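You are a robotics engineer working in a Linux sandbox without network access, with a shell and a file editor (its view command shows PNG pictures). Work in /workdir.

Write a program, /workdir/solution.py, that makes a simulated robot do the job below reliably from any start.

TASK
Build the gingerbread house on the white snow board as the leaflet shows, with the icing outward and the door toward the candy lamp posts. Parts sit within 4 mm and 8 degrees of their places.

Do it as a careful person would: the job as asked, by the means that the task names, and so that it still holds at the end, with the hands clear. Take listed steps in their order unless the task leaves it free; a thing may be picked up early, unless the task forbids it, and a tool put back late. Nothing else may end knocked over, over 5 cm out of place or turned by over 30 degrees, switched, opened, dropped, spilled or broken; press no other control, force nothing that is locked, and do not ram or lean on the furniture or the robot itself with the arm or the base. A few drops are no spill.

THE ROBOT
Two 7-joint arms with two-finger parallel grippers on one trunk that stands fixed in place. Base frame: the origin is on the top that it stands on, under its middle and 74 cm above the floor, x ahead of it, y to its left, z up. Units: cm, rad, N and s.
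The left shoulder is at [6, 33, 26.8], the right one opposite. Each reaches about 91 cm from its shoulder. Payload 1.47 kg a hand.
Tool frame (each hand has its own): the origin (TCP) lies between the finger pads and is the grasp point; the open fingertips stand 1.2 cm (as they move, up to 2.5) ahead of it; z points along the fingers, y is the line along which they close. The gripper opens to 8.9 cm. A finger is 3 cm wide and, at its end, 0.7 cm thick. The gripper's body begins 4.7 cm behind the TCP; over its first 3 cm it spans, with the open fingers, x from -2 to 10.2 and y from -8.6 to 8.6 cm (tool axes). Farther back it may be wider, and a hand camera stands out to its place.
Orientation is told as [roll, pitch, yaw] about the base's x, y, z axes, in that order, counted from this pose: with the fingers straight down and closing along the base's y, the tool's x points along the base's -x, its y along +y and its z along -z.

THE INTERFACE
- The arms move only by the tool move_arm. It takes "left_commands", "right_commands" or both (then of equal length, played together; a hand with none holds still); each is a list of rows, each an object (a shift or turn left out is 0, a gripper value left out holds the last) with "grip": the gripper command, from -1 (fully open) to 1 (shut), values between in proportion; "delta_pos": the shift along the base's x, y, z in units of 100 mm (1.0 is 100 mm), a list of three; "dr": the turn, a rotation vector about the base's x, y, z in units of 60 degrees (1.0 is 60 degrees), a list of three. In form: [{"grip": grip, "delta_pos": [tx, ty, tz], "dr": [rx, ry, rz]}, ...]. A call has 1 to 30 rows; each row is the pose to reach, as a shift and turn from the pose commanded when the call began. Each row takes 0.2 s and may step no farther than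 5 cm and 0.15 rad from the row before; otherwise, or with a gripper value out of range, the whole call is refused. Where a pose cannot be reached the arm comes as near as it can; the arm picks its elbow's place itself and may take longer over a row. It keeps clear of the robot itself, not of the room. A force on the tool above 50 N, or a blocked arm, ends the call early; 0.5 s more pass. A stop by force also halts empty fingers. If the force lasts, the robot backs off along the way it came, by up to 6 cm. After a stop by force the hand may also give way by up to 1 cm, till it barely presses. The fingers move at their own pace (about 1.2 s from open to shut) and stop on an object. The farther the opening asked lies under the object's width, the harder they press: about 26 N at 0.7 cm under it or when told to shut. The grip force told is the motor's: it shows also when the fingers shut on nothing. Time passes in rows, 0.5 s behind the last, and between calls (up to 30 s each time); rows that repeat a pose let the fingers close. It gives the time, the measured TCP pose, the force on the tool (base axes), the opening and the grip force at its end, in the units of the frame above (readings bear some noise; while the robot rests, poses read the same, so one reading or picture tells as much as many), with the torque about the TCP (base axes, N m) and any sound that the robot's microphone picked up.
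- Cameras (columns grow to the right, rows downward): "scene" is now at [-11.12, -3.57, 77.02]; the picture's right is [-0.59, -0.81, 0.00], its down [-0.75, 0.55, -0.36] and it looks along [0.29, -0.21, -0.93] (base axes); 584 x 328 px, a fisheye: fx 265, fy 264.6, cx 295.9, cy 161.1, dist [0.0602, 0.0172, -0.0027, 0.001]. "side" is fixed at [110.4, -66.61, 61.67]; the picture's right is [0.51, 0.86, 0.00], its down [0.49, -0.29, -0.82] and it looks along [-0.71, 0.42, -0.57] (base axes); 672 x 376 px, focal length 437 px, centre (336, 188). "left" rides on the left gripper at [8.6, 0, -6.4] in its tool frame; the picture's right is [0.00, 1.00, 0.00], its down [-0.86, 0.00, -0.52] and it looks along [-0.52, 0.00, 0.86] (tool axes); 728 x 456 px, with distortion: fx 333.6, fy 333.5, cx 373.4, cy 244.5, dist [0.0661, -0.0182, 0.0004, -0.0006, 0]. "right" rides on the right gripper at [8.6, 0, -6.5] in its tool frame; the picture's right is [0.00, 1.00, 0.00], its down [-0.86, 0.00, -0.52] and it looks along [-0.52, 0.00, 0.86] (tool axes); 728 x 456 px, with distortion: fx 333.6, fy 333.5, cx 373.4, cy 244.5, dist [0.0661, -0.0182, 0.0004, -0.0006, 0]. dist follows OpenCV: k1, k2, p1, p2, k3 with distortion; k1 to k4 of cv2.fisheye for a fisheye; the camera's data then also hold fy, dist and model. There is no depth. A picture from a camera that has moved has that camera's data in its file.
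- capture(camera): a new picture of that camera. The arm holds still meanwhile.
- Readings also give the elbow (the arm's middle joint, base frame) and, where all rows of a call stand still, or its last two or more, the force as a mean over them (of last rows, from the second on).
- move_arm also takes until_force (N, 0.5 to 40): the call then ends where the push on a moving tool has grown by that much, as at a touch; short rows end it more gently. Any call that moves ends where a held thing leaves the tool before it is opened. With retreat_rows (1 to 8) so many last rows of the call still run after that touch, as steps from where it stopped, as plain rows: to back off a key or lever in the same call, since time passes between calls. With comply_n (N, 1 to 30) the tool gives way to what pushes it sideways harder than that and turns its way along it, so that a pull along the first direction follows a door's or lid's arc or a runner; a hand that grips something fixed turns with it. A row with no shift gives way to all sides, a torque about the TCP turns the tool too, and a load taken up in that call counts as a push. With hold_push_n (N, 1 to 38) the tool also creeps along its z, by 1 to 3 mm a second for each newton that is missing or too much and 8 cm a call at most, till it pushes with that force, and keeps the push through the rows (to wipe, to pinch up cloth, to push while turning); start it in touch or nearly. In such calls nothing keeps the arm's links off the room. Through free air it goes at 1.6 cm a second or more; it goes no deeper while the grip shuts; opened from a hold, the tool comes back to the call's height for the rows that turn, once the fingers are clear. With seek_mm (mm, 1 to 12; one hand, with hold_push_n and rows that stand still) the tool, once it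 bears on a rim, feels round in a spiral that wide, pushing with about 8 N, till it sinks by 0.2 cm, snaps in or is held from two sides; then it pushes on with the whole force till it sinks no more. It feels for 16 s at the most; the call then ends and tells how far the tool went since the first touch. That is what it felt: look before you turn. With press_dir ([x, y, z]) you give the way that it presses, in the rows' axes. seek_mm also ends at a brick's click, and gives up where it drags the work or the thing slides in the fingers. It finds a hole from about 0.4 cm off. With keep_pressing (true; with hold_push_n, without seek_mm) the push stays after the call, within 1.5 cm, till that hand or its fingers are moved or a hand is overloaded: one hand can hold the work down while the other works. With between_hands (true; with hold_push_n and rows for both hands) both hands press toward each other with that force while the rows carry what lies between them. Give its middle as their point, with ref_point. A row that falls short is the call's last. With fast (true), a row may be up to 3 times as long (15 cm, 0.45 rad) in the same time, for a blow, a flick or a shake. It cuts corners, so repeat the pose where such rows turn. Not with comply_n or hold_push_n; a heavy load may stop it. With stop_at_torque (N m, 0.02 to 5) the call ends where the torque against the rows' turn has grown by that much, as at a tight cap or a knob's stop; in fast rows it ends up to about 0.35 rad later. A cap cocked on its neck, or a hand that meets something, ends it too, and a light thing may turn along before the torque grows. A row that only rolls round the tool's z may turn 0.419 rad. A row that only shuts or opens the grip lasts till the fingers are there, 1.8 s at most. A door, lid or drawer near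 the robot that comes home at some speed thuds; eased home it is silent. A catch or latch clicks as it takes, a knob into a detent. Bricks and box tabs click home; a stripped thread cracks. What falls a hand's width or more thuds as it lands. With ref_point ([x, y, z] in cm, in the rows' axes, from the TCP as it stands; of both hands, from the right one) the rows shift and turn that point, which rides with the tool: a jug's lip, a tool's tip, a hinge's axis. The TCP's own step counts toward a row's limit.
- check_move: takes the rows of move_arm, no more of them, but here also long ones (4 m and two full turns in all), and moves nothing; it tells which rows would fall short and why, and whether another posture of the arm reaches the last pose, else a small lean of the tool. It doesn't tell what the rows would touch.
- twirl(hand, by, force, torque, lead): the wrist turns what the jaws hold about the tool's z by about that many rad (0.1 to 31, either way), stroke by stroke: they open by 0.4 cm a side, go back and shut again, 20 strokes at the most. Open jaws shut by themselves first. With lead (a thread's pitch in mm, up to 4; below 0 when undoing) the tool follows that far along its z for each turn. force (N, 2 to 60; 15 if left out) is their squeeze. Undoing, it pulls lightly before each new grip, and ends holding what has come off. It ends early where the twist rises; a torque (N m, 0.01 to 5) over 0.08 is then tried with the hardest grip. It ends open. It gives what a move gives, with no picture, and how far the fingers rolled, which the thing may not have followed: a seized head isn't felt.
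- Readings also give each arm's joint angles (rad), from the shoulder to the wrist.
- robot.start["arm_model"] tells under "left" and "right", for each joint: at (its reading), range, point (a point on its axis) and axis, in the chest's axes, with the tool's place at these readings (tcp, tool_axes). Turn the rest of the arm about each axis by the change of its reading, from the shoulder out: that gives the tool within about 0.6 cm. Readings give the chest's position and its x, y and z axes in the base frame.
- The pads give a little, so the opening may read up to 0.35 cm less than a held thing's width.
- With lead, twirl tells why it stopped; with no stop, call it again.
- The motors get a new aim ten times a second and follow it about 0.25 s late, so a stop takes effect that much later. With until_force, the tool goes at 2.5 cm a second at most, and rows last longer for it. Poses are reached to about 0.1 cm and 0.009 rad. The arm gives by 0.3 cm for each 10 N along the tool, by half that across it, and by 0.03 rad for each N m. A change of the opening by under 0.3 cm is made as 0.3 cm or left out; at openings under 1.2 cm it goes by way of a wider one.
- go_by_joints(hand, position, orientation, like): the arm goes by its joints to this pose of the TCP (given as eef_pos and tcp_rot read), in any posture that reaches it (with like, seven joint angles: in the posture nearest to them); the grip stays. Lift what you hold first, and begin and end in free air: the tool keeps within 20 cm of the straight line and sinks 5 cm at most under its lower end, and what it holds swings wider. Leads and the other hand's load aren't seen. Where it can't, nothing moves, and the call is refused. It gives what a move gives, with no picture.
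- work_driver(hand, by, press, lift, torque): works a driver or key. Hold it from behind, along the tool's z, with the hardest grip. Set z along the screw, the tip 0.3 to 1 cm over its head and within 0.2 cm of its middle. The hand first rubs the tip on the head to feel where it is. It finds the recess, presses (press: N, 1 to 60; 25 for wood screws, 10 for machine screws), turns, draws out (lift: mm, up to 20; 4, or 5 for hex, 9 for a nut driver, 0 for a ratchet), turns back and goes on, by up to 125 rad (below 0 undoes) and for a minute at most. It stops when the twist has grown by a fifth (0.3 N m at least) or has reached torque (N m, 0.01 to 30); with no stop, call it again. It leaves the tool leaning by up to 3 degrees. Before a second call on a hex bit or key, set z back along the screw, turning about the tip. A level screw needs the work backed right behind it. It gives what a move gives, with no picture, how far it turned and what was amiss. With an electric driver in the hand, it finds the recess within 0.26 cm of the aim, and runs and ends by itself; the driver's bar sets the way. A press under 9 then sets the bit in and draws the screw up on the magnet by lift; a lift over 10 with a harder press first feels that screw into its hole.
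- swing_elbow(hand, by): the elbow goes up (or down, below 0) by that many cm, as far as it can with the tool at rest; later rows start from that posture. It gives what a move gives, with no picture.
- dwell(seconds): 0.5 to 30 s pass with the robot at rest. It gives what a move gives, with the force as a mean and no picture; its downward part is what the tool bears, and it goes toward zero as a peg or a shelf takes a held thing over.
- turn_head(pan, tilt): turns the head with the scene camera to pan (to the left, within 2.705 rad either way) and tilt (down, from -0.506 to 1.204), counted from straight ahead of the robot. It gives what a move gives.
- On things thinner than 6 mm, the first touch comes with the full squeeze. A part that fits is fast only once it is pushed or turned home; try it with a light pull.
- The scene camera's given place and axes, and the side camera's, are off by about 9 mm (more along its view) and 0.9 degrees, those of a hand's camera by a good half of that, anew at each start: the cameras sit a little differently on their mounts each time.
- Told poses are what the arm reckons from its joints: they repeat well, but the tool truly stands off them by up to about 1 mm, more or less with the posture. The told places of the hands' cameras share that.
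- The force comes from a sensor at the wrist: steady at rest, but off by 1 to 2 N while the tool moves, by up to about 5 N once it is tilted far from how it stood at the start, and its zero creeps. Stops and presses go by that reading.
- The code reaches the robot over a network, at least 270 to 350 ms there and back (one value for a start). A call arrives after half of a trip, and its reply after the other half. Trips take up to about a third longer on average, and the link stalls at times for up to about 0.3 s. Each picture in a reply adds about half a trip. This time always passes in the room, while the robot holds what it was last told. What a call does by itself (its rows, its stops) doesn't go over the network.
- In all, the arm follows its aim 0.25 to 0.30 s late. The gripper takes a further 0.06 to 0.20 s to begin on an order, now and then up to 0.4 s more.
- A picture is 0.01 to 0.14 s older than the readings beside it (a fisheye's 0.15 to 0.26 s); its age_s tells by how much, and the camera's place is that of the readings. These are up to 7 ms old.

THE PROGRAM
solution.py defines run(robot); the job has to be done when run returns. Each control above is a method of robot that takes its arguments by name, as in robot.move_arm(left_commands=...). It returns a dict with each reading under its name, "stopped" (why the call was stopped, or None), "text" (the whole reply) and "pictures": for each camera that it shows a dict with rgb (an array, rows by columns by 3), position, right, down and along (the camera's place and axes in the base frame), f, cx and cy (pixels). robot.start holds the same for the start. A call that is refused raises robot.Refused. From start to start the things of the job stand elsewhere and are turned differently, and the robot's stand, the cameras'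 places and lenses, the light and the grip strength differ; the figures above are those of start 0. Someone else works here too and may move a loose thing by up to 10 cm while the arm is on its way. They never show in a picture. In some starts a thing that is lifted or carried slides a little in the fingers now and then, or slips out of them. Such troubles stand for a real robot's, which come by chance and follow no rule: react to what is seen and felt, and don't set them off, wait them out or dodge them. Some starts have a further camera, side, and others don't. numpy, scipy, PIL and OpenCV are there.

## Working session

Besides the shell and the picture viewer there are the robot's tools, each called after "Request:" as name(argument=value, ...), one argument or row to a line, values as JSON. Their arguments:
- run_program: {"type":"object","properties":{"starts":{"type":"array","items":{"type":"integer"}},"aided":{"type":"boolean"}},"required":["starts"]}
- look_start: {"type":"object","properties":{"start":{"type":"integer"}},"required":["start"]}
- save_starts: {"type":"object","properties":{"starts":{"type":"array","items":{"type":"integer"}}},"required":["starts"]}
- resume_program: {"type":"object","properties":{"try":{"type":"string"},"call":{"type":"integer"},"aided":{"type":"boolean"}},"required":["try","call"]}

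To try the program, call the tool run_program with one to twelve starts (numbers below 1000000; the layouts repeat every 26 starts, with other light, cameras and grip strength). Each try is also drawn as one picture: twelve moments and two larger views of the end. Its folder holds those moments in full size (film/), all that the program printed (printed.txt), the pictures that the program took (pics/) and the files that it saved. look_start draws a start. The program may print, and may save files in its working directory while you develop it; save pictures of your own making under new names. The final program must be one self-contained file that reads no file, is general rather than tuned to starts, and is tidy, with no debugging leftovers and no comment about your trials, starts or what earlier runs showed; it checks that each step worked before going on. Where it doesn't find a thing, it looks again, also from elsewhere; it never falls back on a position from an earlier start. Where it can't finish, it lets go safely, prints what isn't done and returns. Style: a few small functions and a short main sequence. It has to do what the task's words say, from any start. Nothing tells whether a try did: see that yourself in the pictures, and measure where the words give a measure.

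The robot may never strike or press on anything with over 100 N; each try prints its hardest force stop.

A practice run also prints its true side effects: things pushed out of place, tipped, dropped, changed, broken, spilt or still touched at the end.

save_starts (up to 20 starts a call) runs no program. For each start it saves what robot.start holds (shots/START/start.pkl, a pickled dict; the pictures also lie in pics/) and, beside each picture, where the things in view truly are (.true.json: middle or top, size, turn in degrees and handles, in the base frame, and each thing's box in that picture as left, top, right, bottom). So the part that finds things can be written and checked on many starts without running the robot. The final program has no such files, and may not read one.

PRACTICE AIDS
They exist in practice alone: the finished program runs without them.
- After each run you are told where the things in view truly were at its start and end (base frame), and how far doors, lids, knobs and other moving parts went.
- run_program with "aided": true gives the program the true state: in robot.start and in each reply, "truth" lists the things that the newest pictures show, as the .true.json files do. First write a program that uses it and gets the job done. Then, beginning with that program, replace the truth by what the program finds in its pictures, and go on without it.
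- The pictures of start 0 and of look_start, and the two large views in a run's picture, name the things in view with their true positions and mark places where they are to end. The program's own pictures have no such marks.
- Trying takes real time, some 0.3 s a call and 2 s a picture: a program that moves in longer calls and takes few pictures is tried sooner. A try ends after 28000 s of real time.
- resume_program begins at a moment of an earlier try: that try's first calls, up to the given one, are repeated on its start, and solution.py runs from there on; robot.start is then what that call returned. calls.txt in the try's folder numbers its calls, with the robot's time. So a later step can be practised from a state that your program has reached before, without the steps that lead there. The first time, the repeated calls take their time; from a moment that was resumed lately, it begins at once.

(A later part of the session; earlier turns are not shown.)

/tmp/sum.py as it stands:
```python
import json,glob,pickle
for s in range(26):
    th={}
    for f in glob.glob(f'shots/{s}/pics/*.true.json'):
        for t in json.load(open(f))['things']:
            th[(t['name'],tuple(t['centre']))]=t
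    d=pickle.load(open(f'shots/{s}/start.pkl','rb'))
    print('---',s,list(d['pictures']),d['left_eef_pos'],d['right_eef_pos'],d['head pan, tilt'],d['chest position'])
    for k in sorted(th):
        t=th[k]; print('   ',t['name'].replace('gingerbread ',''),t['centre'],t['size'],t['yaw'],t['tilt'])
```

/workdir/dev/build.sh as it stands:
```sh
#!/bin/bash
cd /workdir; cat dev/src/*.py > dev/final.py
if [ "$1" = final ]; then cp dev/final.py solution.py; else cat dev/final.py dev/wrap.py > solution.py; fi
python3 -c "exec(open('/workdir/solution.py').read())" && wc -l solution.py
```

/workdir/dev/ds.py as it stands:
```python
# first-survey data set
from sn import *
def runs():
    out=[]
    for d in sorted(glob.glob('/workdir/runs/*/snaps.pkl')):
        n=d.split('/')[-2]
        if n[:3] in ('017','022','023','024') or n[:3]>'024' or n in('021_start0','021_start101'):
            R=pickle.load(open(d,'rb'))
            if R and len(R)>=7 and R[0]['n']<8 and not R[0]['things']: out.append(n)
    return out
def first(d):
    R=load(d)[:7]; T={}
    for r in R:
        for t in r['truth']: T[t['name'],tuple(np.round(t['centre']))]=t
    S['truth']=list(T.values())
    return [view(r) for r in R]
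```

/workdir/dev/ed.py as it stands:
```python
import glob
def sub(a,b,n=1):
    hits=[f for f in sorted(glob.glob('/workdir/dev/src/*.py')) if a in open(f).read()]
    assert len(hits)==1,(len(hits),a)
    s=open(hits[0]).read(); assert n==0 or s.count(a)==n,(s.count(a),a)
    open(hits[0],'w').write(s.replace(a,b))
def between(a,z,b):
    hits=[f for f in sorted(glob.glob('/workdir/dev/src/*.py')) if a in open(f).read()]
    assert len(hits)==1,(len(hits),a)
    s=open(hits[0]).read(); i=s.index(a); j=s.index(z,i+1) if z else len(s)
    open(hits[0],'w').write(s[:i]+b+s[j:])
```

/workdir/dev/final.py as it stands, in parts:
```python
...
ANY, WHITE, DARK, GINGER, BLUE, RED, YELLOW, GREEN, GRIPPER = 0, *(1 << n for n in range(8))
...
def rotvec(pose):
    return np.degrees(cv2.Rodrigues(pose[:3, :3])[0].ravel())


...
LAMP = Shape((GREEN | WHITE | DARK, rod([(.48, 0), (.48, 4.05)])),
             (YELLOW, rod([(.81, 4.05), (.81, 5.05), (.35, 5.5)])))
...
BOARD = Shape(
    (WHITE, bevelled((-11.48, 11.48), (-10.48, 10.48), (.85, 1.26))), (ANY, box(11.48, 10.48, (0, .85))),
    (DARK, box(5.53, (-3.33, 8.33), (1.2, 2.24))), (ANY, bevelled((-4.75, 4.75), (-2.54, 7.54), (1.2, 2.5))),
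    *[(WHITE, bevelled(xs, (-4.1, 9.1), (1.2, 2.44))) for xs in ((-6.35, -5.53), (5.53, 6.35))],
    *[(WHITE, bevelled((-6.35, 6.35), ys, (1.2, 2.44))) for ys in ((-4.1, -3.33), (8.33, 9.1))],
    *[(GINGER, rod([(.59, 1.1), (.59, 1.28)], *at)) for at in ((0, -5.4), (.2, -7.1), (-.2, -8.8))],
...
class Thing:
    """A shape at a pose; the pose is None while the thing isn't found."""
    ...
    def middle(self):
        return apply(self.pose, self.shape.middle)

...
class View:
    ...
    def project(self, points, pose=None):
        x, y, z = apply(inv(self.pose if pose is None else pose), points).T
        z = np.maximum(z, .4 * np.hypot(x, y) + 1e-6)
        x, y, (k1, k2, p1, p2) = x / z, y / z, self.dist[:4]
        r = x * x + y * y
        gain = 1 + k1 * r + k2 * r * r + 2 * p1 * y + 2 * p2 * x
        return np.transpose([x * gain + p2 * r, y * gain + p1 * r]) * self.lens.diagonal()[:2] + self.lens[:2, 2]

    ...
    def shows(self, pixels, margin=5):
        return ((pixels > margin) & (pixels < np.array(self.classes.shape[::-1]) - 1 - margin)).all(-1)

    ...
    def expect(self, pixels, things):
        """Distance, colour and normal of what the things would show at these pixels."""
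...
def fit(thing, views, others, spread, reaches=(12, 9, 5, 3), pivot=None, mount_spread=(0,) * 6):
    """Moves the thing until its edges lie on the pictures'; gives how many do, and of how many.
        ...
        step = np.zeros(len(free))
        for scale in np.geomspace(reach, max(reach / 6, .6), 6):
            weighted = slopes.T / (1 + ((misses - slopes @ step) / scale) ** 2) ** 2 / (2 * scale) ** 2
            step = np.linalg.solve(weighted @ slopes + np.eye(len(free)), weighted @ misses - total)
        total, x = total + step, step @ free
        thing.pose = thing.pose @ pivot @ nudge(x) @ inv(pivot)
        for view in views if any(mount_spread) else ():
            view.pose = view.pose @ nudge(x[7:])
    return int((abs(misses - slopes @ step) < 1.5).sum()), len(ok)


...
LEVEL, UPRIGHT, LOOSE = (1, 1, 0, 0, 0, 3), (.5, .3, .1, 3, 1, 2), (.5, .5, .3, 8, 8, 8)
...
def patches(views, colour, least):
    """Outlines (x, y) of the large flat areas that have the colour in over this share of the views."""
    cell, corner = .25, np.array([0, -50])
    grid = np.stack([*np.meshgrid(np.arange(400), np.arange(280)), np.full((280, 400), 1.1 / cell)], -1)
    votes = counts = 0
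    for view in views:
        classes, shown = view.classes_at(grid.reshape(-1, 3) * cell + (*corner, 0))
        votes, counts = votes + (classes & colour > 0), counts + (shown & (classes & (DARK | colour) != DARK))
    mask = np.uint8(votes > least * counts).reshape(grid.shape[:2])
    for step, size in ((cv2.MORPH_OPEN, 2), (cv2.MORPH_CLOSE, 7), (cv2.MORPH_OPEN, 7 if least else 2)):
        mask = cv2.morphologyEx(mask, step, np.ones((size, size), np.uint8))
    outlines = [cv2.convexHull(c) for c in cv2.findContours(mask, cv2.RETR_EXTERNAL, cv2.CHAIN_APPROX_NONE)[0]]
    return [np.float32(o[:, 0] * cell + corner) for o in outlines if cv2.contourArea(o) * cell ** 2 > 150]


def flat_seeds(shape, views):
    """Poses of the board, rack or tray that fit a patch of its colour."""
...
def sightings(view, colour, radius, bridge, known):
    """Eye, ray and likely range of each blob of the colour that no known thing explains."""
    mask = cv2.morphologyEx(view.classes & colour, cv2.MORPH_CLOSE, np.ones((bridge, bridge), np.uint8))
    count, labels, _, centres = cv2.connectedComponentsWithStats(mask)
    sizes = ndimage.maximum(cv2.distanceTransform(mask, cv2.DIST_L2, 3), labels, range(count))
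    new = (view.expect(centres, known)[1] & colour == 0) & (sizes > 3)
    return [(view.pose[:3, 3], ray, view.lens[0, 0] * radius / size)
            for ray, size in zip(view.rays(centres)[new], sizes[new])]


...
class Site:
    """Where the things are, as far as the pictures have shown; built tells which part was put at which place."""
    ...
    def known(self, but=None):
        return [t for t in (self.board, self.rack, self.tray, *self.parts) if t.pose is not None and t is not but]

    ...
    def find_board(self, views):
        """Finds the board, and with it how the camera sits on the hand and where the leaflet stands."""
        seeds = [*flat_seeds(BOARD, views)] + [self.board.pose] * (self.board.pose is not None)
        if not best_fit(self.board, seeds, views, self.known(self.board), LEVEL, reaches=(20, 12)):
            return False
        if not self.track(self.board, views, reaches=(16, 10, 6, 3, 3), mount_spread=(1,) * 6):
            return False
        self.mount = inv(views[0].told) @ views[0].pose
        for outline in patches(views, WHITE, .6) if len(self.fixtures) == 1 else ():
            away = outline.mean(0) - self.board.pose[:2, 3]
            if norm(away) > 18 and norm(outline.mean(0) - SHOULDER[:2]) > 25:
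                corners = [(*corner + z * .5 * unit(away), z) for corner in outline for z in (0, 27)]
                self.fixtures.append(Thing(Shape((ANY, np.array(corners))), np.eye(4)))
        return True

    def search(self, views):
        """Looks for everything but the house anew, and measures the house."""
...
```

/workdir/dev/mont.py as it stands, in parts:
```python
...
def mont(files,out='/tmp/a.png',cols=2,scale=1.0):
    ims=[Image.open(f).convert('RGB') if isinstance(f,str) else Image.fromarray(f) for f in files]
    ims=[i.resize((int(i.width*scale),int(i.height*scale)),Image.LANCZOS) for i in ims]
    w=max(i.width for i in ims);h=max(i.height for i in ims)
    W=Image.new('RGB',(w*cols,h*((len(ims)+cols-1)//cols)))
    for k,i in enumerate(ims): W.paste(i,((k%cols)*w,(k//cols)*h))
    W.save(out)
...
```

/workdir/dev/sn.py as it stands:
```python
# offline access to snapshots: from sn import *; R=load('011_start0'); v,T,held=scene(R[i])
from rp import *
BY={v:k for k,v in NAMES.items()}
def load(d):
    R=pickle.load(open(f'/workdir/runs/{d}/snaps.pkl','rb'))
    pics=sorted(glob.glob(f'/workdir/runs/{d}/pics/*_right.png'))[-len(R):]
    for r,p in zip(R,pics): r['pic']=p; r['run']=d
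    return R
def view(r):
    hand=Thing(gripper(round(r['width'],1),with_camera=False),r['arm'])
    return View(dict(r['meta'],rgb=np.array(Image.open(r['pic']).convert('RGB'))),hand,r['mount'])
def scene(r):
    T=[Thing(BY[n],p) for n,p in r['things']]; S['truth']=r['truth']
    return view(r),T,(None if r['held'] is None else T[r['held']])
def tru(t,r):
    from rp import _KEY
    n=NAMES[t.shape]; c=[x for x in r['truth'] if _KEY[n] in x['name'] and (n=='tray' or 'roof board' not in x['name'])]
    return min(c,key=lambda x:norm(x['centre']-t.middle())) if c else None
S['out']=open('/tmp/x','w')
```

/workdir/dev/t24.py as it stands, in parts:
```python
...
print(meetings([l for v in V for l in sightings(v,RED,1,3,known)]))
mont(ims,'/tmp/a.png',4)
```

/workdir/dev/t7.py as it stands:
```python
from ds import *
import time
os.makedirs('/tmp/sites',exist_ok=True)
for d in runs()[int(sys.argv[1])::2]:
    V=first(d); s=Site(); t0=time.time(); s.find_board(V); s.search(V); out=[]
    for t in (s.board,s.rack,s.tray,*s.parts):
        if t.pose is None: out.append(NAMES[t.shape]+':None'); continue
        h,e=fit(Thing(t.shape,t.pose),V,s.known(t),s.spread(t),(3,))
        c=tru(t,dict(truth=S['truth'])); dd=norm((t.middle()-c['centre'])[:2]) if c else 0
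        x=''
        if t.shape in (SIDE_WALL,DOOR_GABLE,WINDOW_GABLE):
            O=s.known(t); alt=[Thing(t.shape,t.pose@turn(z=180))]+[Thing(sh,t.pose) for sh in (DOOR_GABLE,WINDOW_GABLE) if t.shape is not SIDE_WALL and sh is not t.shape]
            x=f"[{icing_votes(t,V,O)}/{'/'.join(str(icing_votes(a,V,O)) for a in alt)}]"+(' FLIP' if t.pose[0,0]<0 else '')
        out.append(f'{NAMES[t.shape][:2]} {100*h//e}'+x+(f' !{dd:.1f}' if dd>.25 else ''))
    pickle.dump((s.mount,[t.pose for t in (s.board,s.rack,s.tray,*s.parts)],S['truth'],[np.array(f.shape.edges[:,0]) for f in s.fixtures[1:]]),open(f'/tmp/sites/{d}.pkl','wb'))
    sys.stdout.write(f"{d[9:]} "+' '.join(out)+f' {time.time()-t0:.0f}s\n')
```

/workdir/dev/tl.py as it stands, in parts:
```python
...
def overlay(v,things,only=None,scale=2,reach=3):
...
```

```bash
cd /workdir/dev; awk '{n=substr($1,2)+0} n<50' ../runs/030_start528/out.txt | grep "board" | cut -c1-150;  python3 - <<'EOF'
from ds import *
import builtins; print=builtins.print
V=first('030_start528'); s=Site()
print(s.find_board(V),err(s.board))
for p in flat_seeds(BOARD,V):
    s.board.pose=p; a=p[:2,3].copy(); print(a,rotvec(p)[2].round(),fit(s.board,V,[],LEVEL,(20,12)),err(s.board))
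print([cv2.minAreaRect(o) for o in patches(V,WHITE,.6)],[cv2.minAreaRect(o) for o in patches(V,WHITE,.3)])
mont([(np.clip(v.rgb,0,1)*255).astype(np.uint8)[::2,::2] for v in V]+[np.uint8(np.dstack([v.classes&WHITE>0,v.classes&BLUE>0,v.classes&DARK>0])*255)[::2,::2] for v in V],'/tmp/a.png',7)
EOF
```

```text
[18 40s]   best board [(259, 2011), (154, 2085), (64, 1933)] at(48.3 -19.2 1.2) tilt 0 ERR(0.4 -0.1 0.1) ttilt 0
[18 40s]   track board (1845, 2032) at(47.9 -19.0 1.2) tilt 0 ERR(-0.0 0.1 0.1) ttilt 0
[35 96s]   track board (206, 259) at(47.9 -19.0 1.2) tilt 0 ERR(0.0 0.1 0.1) ttilt 0
[40 106s]   track board (147, 225) at(47.9 -19.1 1.2) tilt 0 ERR(0.0 0.0 0.1) ttilt 0
False None
[ 48.19 -18.75] 77.0 (118, 1943) at(49.3 -18.1 1.2) tilt 0 ERR(1.4 1.0 0.1) ttilt 0
[ 48.19 -18.75] 167.0 (295, 2092) at(47.9 -19.0 1.2) tilt 0 ERR(0.0 0.1 0.1) ttilt 0
[ 48.19 -18.75] -103.0 (94, 2046) at(49.1 -18.0 1.2) tilt 0 ERR(1.2 1.1 0.1) ttilt 0
[ 48.19 -18.75] -13.0 (545, 2035) at(47.9 -19.0 1.2) tilt 0 ERR(0.0 0.1 0.1) ttilt 0
[ 48.21 -18.78] 77.0 (117, 1943) at(49.3 -18.1 1.2) tilt 0 ERR(1.4 1.0 0.1) ttilt 0
[ 48.21 -18.78] 167.0 (294, 2092) at(48.0 -19.0 1.2) tilt 0 ERR(0.1 0.1 0.1) ttilt 0
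[ 48.21 -18.78] -103.0 (94, 2044) at(49.1 -18.0 1.2) tilt 0 ERR(1.2 1.1 0.1) ttilt 0
[ 48.21 -18.78] -13.0 (544, 2035) at(47.9 -19.0 1.2) tilt 0 ERR(0.0 0.1 0.1) ttilt 0
[((48.375, 10.75), (18.0, 43.75), 90.0), ((48.193111419677734, -18.74648666381836), (20.968151092529297, 23.422868728637695), 77.00537872314453), ((6.625, -35.5), (19.5, 13.25), 90.0)] [((47.0, 10.625), (18.25, 46.5), 90.0), ((48.21417999267578, -18.780195236206055), (21.474082946777344, 23.853845596313477), 77.00537872314453), ((6.75, -35.375), (19.75, 13.5), 90.0)]
```

View /tmp/a.png

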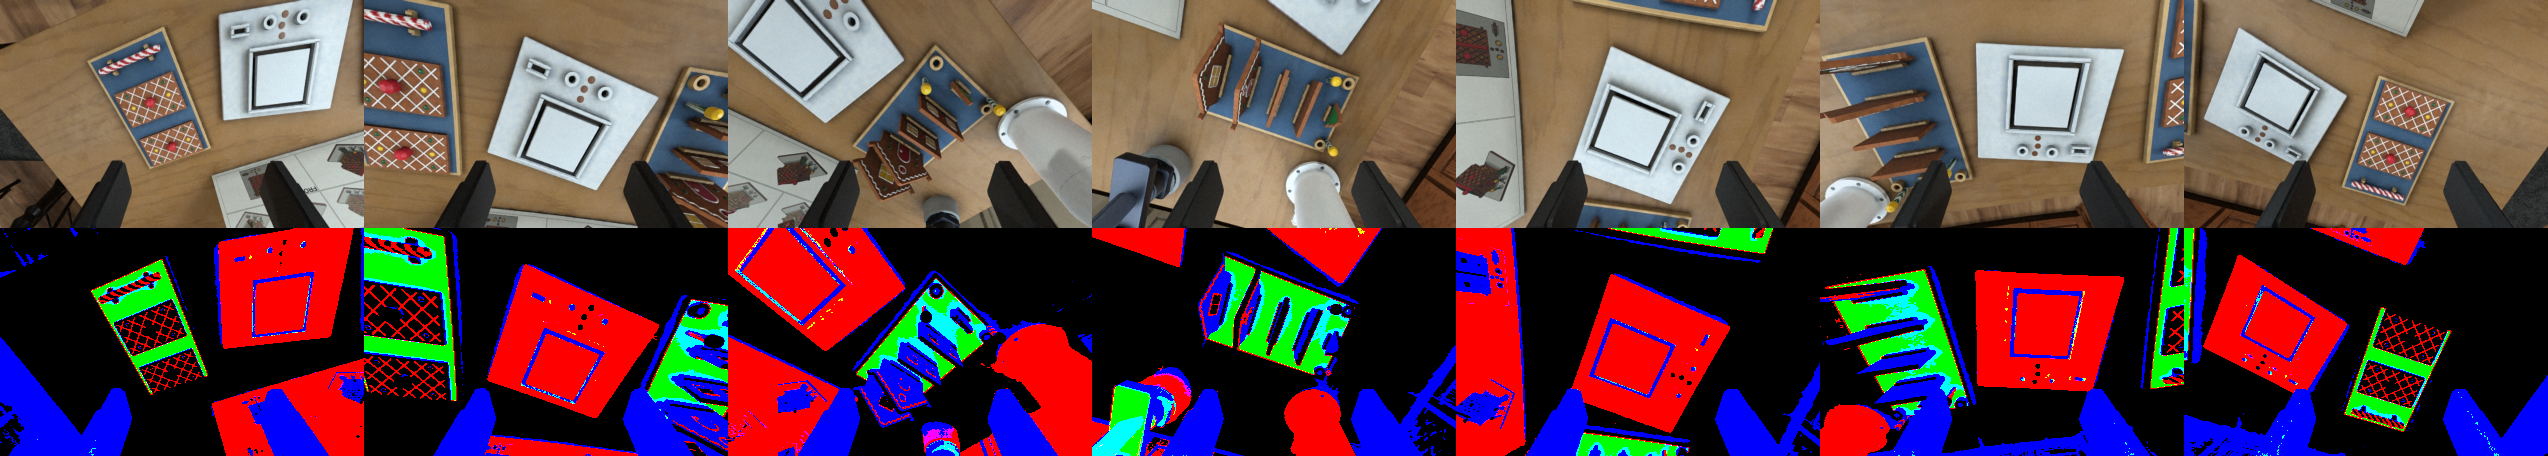

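```bash
cd /workdir/dev; cat > t25.py <<'EOF'
from ds import *
import builtins; print=builtins.print
out=[]
for d in runs()[int(sys.argv[1])::2]:
    V=first(d); b=Thing(BOARD); T=[t for t in S['truth'] if 'snow' in t['name']][0]; good,bad=[-999],[-999]
    for p in flat_seeds(BOARD,V):
        b.pose=p; h,e=fit(b,V,[],LEVEL,(20,12)); ok=abs((rotvec(b.pose)[2]-T.get('turn',T.get('yaw',0))+180)%360-180)<20
        (good if ok else bad).append(round(h-.25*e))
    out.append((max(good)-max(bad),d,max(good),max(bad)))
print(*sorted(out)[:6],sep='\n')
EOF
python3 -c "
from ds import *
import builtins
first('030_start528'); builtins.print(S['truth'][0])"; (python3 t25.py 0 > /tmp/o0 & python3 t25.py 1 > /tmp/o1; wait); cat /tmp/o0 /tmp/o1; python3 - <<'EOF'
from ed import *
sub('''(abs(misses - slopes @ step) < 1.5).sum()''','''(abs(misses - slopes @ step) < reach / 2).sum()''')
EOF
(python3 t25.py 0 > /tmp/o0 & python3 t25.py 1 > /tmp/o1; wait); echo; cat /tmp/o0 /tmp/o1
```

```text
{'name': 'white snow board', 'centre': [47.9, -19.1, 1.2], 'size': [23.0, 21.0, 2.4], 'yaw': -13.0, 'tilt': 0, 'foot_top_z': [0.0, 2.4]}
(-62, '030_start528', -240, -178)
(8, '033_start548', -276, -284)
(28, '031_start532', -182, -210)
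(83, '026_start435', -243, -326)
(133, '027_start470', -163, -296)
(133, '028_start462', -51, -184)
(-1, '032_start532', -187, -186)
(75, '030_start539', -261, -336)
(85, '030_start535', -199, -284)
(87, '023_start291', -157, -244)
(112, '029_start542', -40, -152)
(112, '033_start549', -144, -256)

(42, '031_start532', 212, 170)
(285, '033_start548', 282, -3)
(287, '024_start407', 524, 237)
(293, '024_start401', 265, -28)
(298, '034_start558', 444, 146)
(299, '033_start552', 293, -6)
(48, '032_start532', 226, 178)
(179, '030_start539', 166, -13)
(286, '028_start498', 451, 165)
(320, '022_start284', 396, 76)
(325, '026_start436', 496, 171)
(340, '029_start523', 419, 79)
```

```bash
cd /workdir/dev; python3 - <<'EOF'
from ed import *
sub('''        seeds = [*flat_seeds(BOARD, views)] + [self.board.pose]''','''        for view in views:
            view.pose = view.told @ self.mount
        seeds = [*flat_seeds(BOARD, views)] + [self.board.pose]''')
EOF
sed -i "s/s.find_board(V); s.search(V); out=\[\]/out=[]\n    if not s.find_board(V): sys.stdout.write(d+' None BOARD\\\\n'); continue\n    s.search(V)/" t7.py; sed -n 4,9p t7.py; (python3 t7.py 0 > /tmp/t7_0 2>&1 & python3 t7.py 1 > /tmp/t7_1 2>&1; wait); cat /tmp/t7_[01] | cut -c1-200 | grep "None\|!\|FLIP\|Error"; wc -l /tmp/t7_[01]
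```

```text
for d in runs()[int(sys.argv[1])::2]:
    V=first(d); s=Site(); t0=time.time(); out=[]
    if not s.find_board(V): sys.stdout.write(d+' None BOARD\n'); continue
    s.search(V)
    for t in (s.board,s.rack,s.tray,*s.parts):
        if t.pose is None: out.append(NAMES[t.shape]+':None'); continue
Still running in the background as job /tmp/bash_jobs.1000/16b20c506387 (pid 11668).
```

```bash
cat /tmp/bash_jobs.1000/16b20c506387/stdout | tail -n +7
```

```text
286 bo 96 ra 81 tr 86 !0.3 si 74[88/-40] si 70[77/-44] do 66[105/-11/-6] wi 65[131/0/98] fi 42 ro 73 ro 74 !0.3 st 64 !0.3 la 80 la 78 17s
401 bo 94 ra 84 tr 88 si 73[110/-26] si 73[96/-31] do 68[108/-15/-2] wi 67[162/0/122] fi 44 ro 75 ro 68 st 71 la 86 lamp:None 17s
401 bo 94 ra 83 tr 91 si 75[94/-26] si 73[97/-32] do 70[116/-15/3] wi 64[165/0/126] fi 43 ro 74 ro 70 st 71 la 85 lamp:None 16s
435 bo 94 ra 84 tr 89 si 66[122/-41] si 77[97/-38] do 79[126/-16/6] wi 72[143/2/106] fi 53 ro 78 roof:None st 82 la 88 la 91 25s
532 bo 84 ra 79 tr 89 si 67[0/-6] FLIP !0.8 side:None door:None window:None fi 43 ro 68 ro 61 st 46 la 85 la 85 24s
572 bo 90 ra 69 !0.4 tr 86 si 69[97/-39] si 65[83/-43] do 73[130/-17/-2] wi 52[146/0/118] !0.4 fi 41 !0.3 ro 80 ro 68 st 81 la 65 la 82 !0.3 19s
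554 bo 80 ra 82 tr 89 si 60[277/-29] side:None do 69[133/-44/12] wi 79[42/-60/39] FLIP fi 45 ro 66 ro 81 st 75 la 87 la 81 23s
586 bo 95 ra 85 tr 88 si 67[112/-39] si 77[103/-32] do 76[157/-18/6] wi 66[153/0/132] fi 49 ro 76 roof:None st 86 la 84 la 78 20s
434 bo 95 ra 80 !0.3 tr 77 !0.3 si 68[124/-24] si 68[101/-40] do 67[99/-15/-10] wi 64[156/0/141] !0.3 fi 47 ro 75 !0.3 ro 70 !0.3 st 68 !0.3 la 81 la 78 22s
532 bo 83 ra 79 tr 90 si 85[-6/0] !0.8 side:None door:None window:None fi 50 ro 67 ro 61 st 48 la 88 la 86 25s
557 bo 87 ra 84 tr 88 si 68[73/-24] si 68[82/-41] do 69[108/-16/-18] wi 62[131/0/86] fi 39 ro 75 ro 72 st 76 la 86 la 35 !0.5 19s
561 bo 88 ra 79 tr 85 si 83[67/-99] si 57[217/-41] FLIP do 77[55/-44/-17] wi 66[0/-118/0] FLIP fi 43 ro 72 ro 80 st 69 la 69 la 61 20s
   58 /tmp/t7_0
   58 /tmp/t7_1
  116 total
```

```bash
cd /workdir/dev; python3 - <<'EOF'
from ed import *
sub('''(view.expect(centres, known)[1] & colour == 0) & (sizes > 3)''','''(view.expect(centres, known)[1] & colour == 0) & (sizes > 3) & view.shows(centres, 15)''')
EOF
cat > t26.py <<'EOF'
from ds import *
import builtins; print=builtins.print
for d in '026_start435','037_start586','034_start557':
    V=first(d); s=Site(); s.find_board(V); s.search(V)
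    print(d,[err(p) for p in s.parts[5:]])
L=[p for p in s.parts if p.shape is LAMP][1]; ims=[]
for v in V:
    px=v.project([L.middle()])[0]
    if v.shows(px[None],0)[0]:
        im=overlay(v,s.known(),[L],scale=3); im=cv2.copyMakeBorder(im,300,300,300,300,0); x,y=(px*3).astype(int)+300
        ims.append(im[y-200:y+200,x-200:x+200])
mont(ims,'/tmp/a.png',4)
EOF
python3 t26.py
```

```text
026_start435 ['at(72.4 -20.1 2.3) tilt 0 ERR(-0.1 0.1 -0.0) ttilt 0', 'at(72.4 -8.5 2.3) tilt 0 ERR(-0.1 0.1 -0.0) ttilt 0', 'at(72.4 -29.1 2.4) tilt 56 ERR(-0.1 0.1 0.1) ttilt 90', 'at(28.4 -21.8 3.8) tilt 0 ERR(-0.1 0.1 0.0) ttilt 0', 'at(17.3 -20.9 3.8) tilt 3 ERR(-0.1 -0.0 0.0) ttilt 0']
037_start586 ['at(72.5 -20.3 2.3) tilt 0 ERR(-0.0 -0.1 -0.0) ttilt 0', 'at(72.5 -8.7 2.3) tilt 0 ERR(-0.0 -0.1 -0.0) ttilt 0', 'at(72.4 -29.3 2.4) tilt 57 ERR(-0.1 -0.1 0.1) ttilt 90', 'at(31.8 -26.2 3.8) tilt 0 ERR(-0.1 -0.1 0.0) ttilt 0', 'at(15.8 -18.1 3.8) tilt 1 ERR(-0.0 -0.0 -0.0) ttilt 0']
034_start557 ['at(76.8 -19.9 2.3) tilt 0 ERR(0.0 0.0 -0.0) ttilt 0', 'at(75.9 -8.3 2.2) tilt 0 ERR(0.1 0.1 -0.1) ttilt 0', 'at(77.5 -28.9 2.3) tilt 1 ERR(0.0 0.0 0.0) ttilt 90', 'at(30.0 -29.8 3.8) tilt 2 ERR(-0.1 0.0 0.0) ttilt 0', 'at(7.9 -23.1 2.4) tilt 5 ERR(-0.5 -0.1 -0.4) ttilt 0']
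```

View /tmp/a.png

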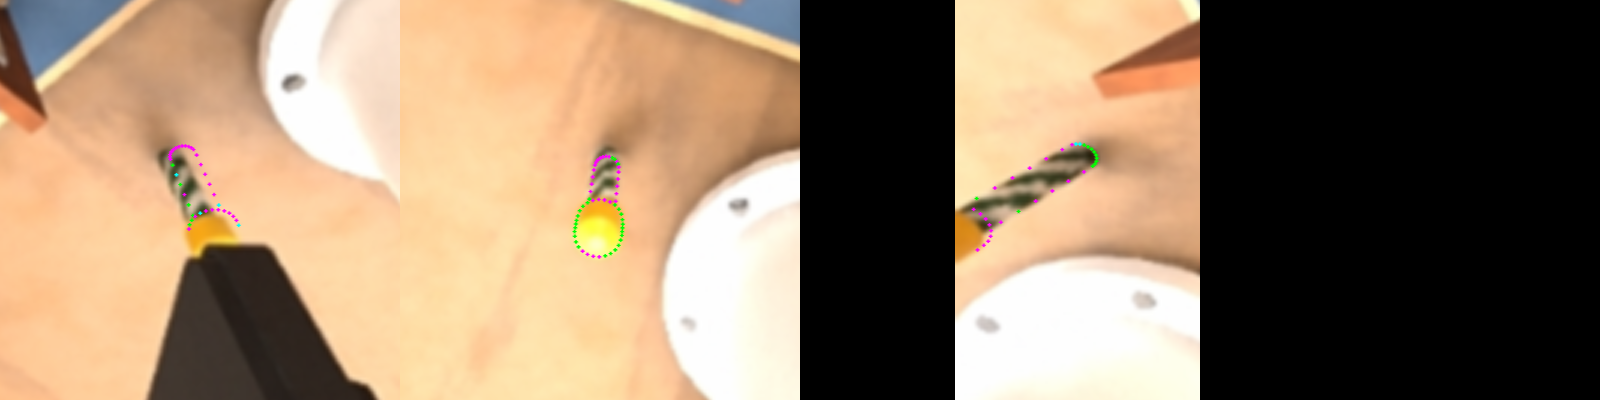

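```bash
cd /workdir/dev; ./build.sh; awk 'length>120' final.py; cp -r src src_038; cat sum.py
```

```text
1246 solution.py
# summary of runs: python3 sum.py 021
import glob,sys,re
for d in sorted(glob.glob(f'/workdir/runs/{sys.argv[1]}_start*'),key=lambda d:int(d.split('start')[1])):
    try: L=open(d+'/out.txt').read().split('\n')
    except Exception: print(d,'no log'); continue
    print('==',d.split('/')[-1],[l for l in L if l.startswith('[')][-1].split(']')[0]+']')
    s=''
    for l in L:
        n=l.split(' ')[0][1:]; b=l.split('] ',1)[-1]
        if b.startswith('PLAN none'): s+=' NOPLAN:'+b.split()[2]
        elif b.startswith('PLAN'): s+=f' |{n} '+b.split()[1]
        elif b.startswith('LOWER'): s+=' +' if 'True' in b else ' -'
        elif b.startswith('INSPECT'): s+=' %s'%max(eval(b[8:]) or [0])
        elif b.startswith(('PRINT','REFUSED')): s+=f' <{n} {b[6:70]}>'
        elif 'Error' in l: s+=' '+l
    print(s); print([l for l in L if 'INSPECT' in l][-1:] )
```

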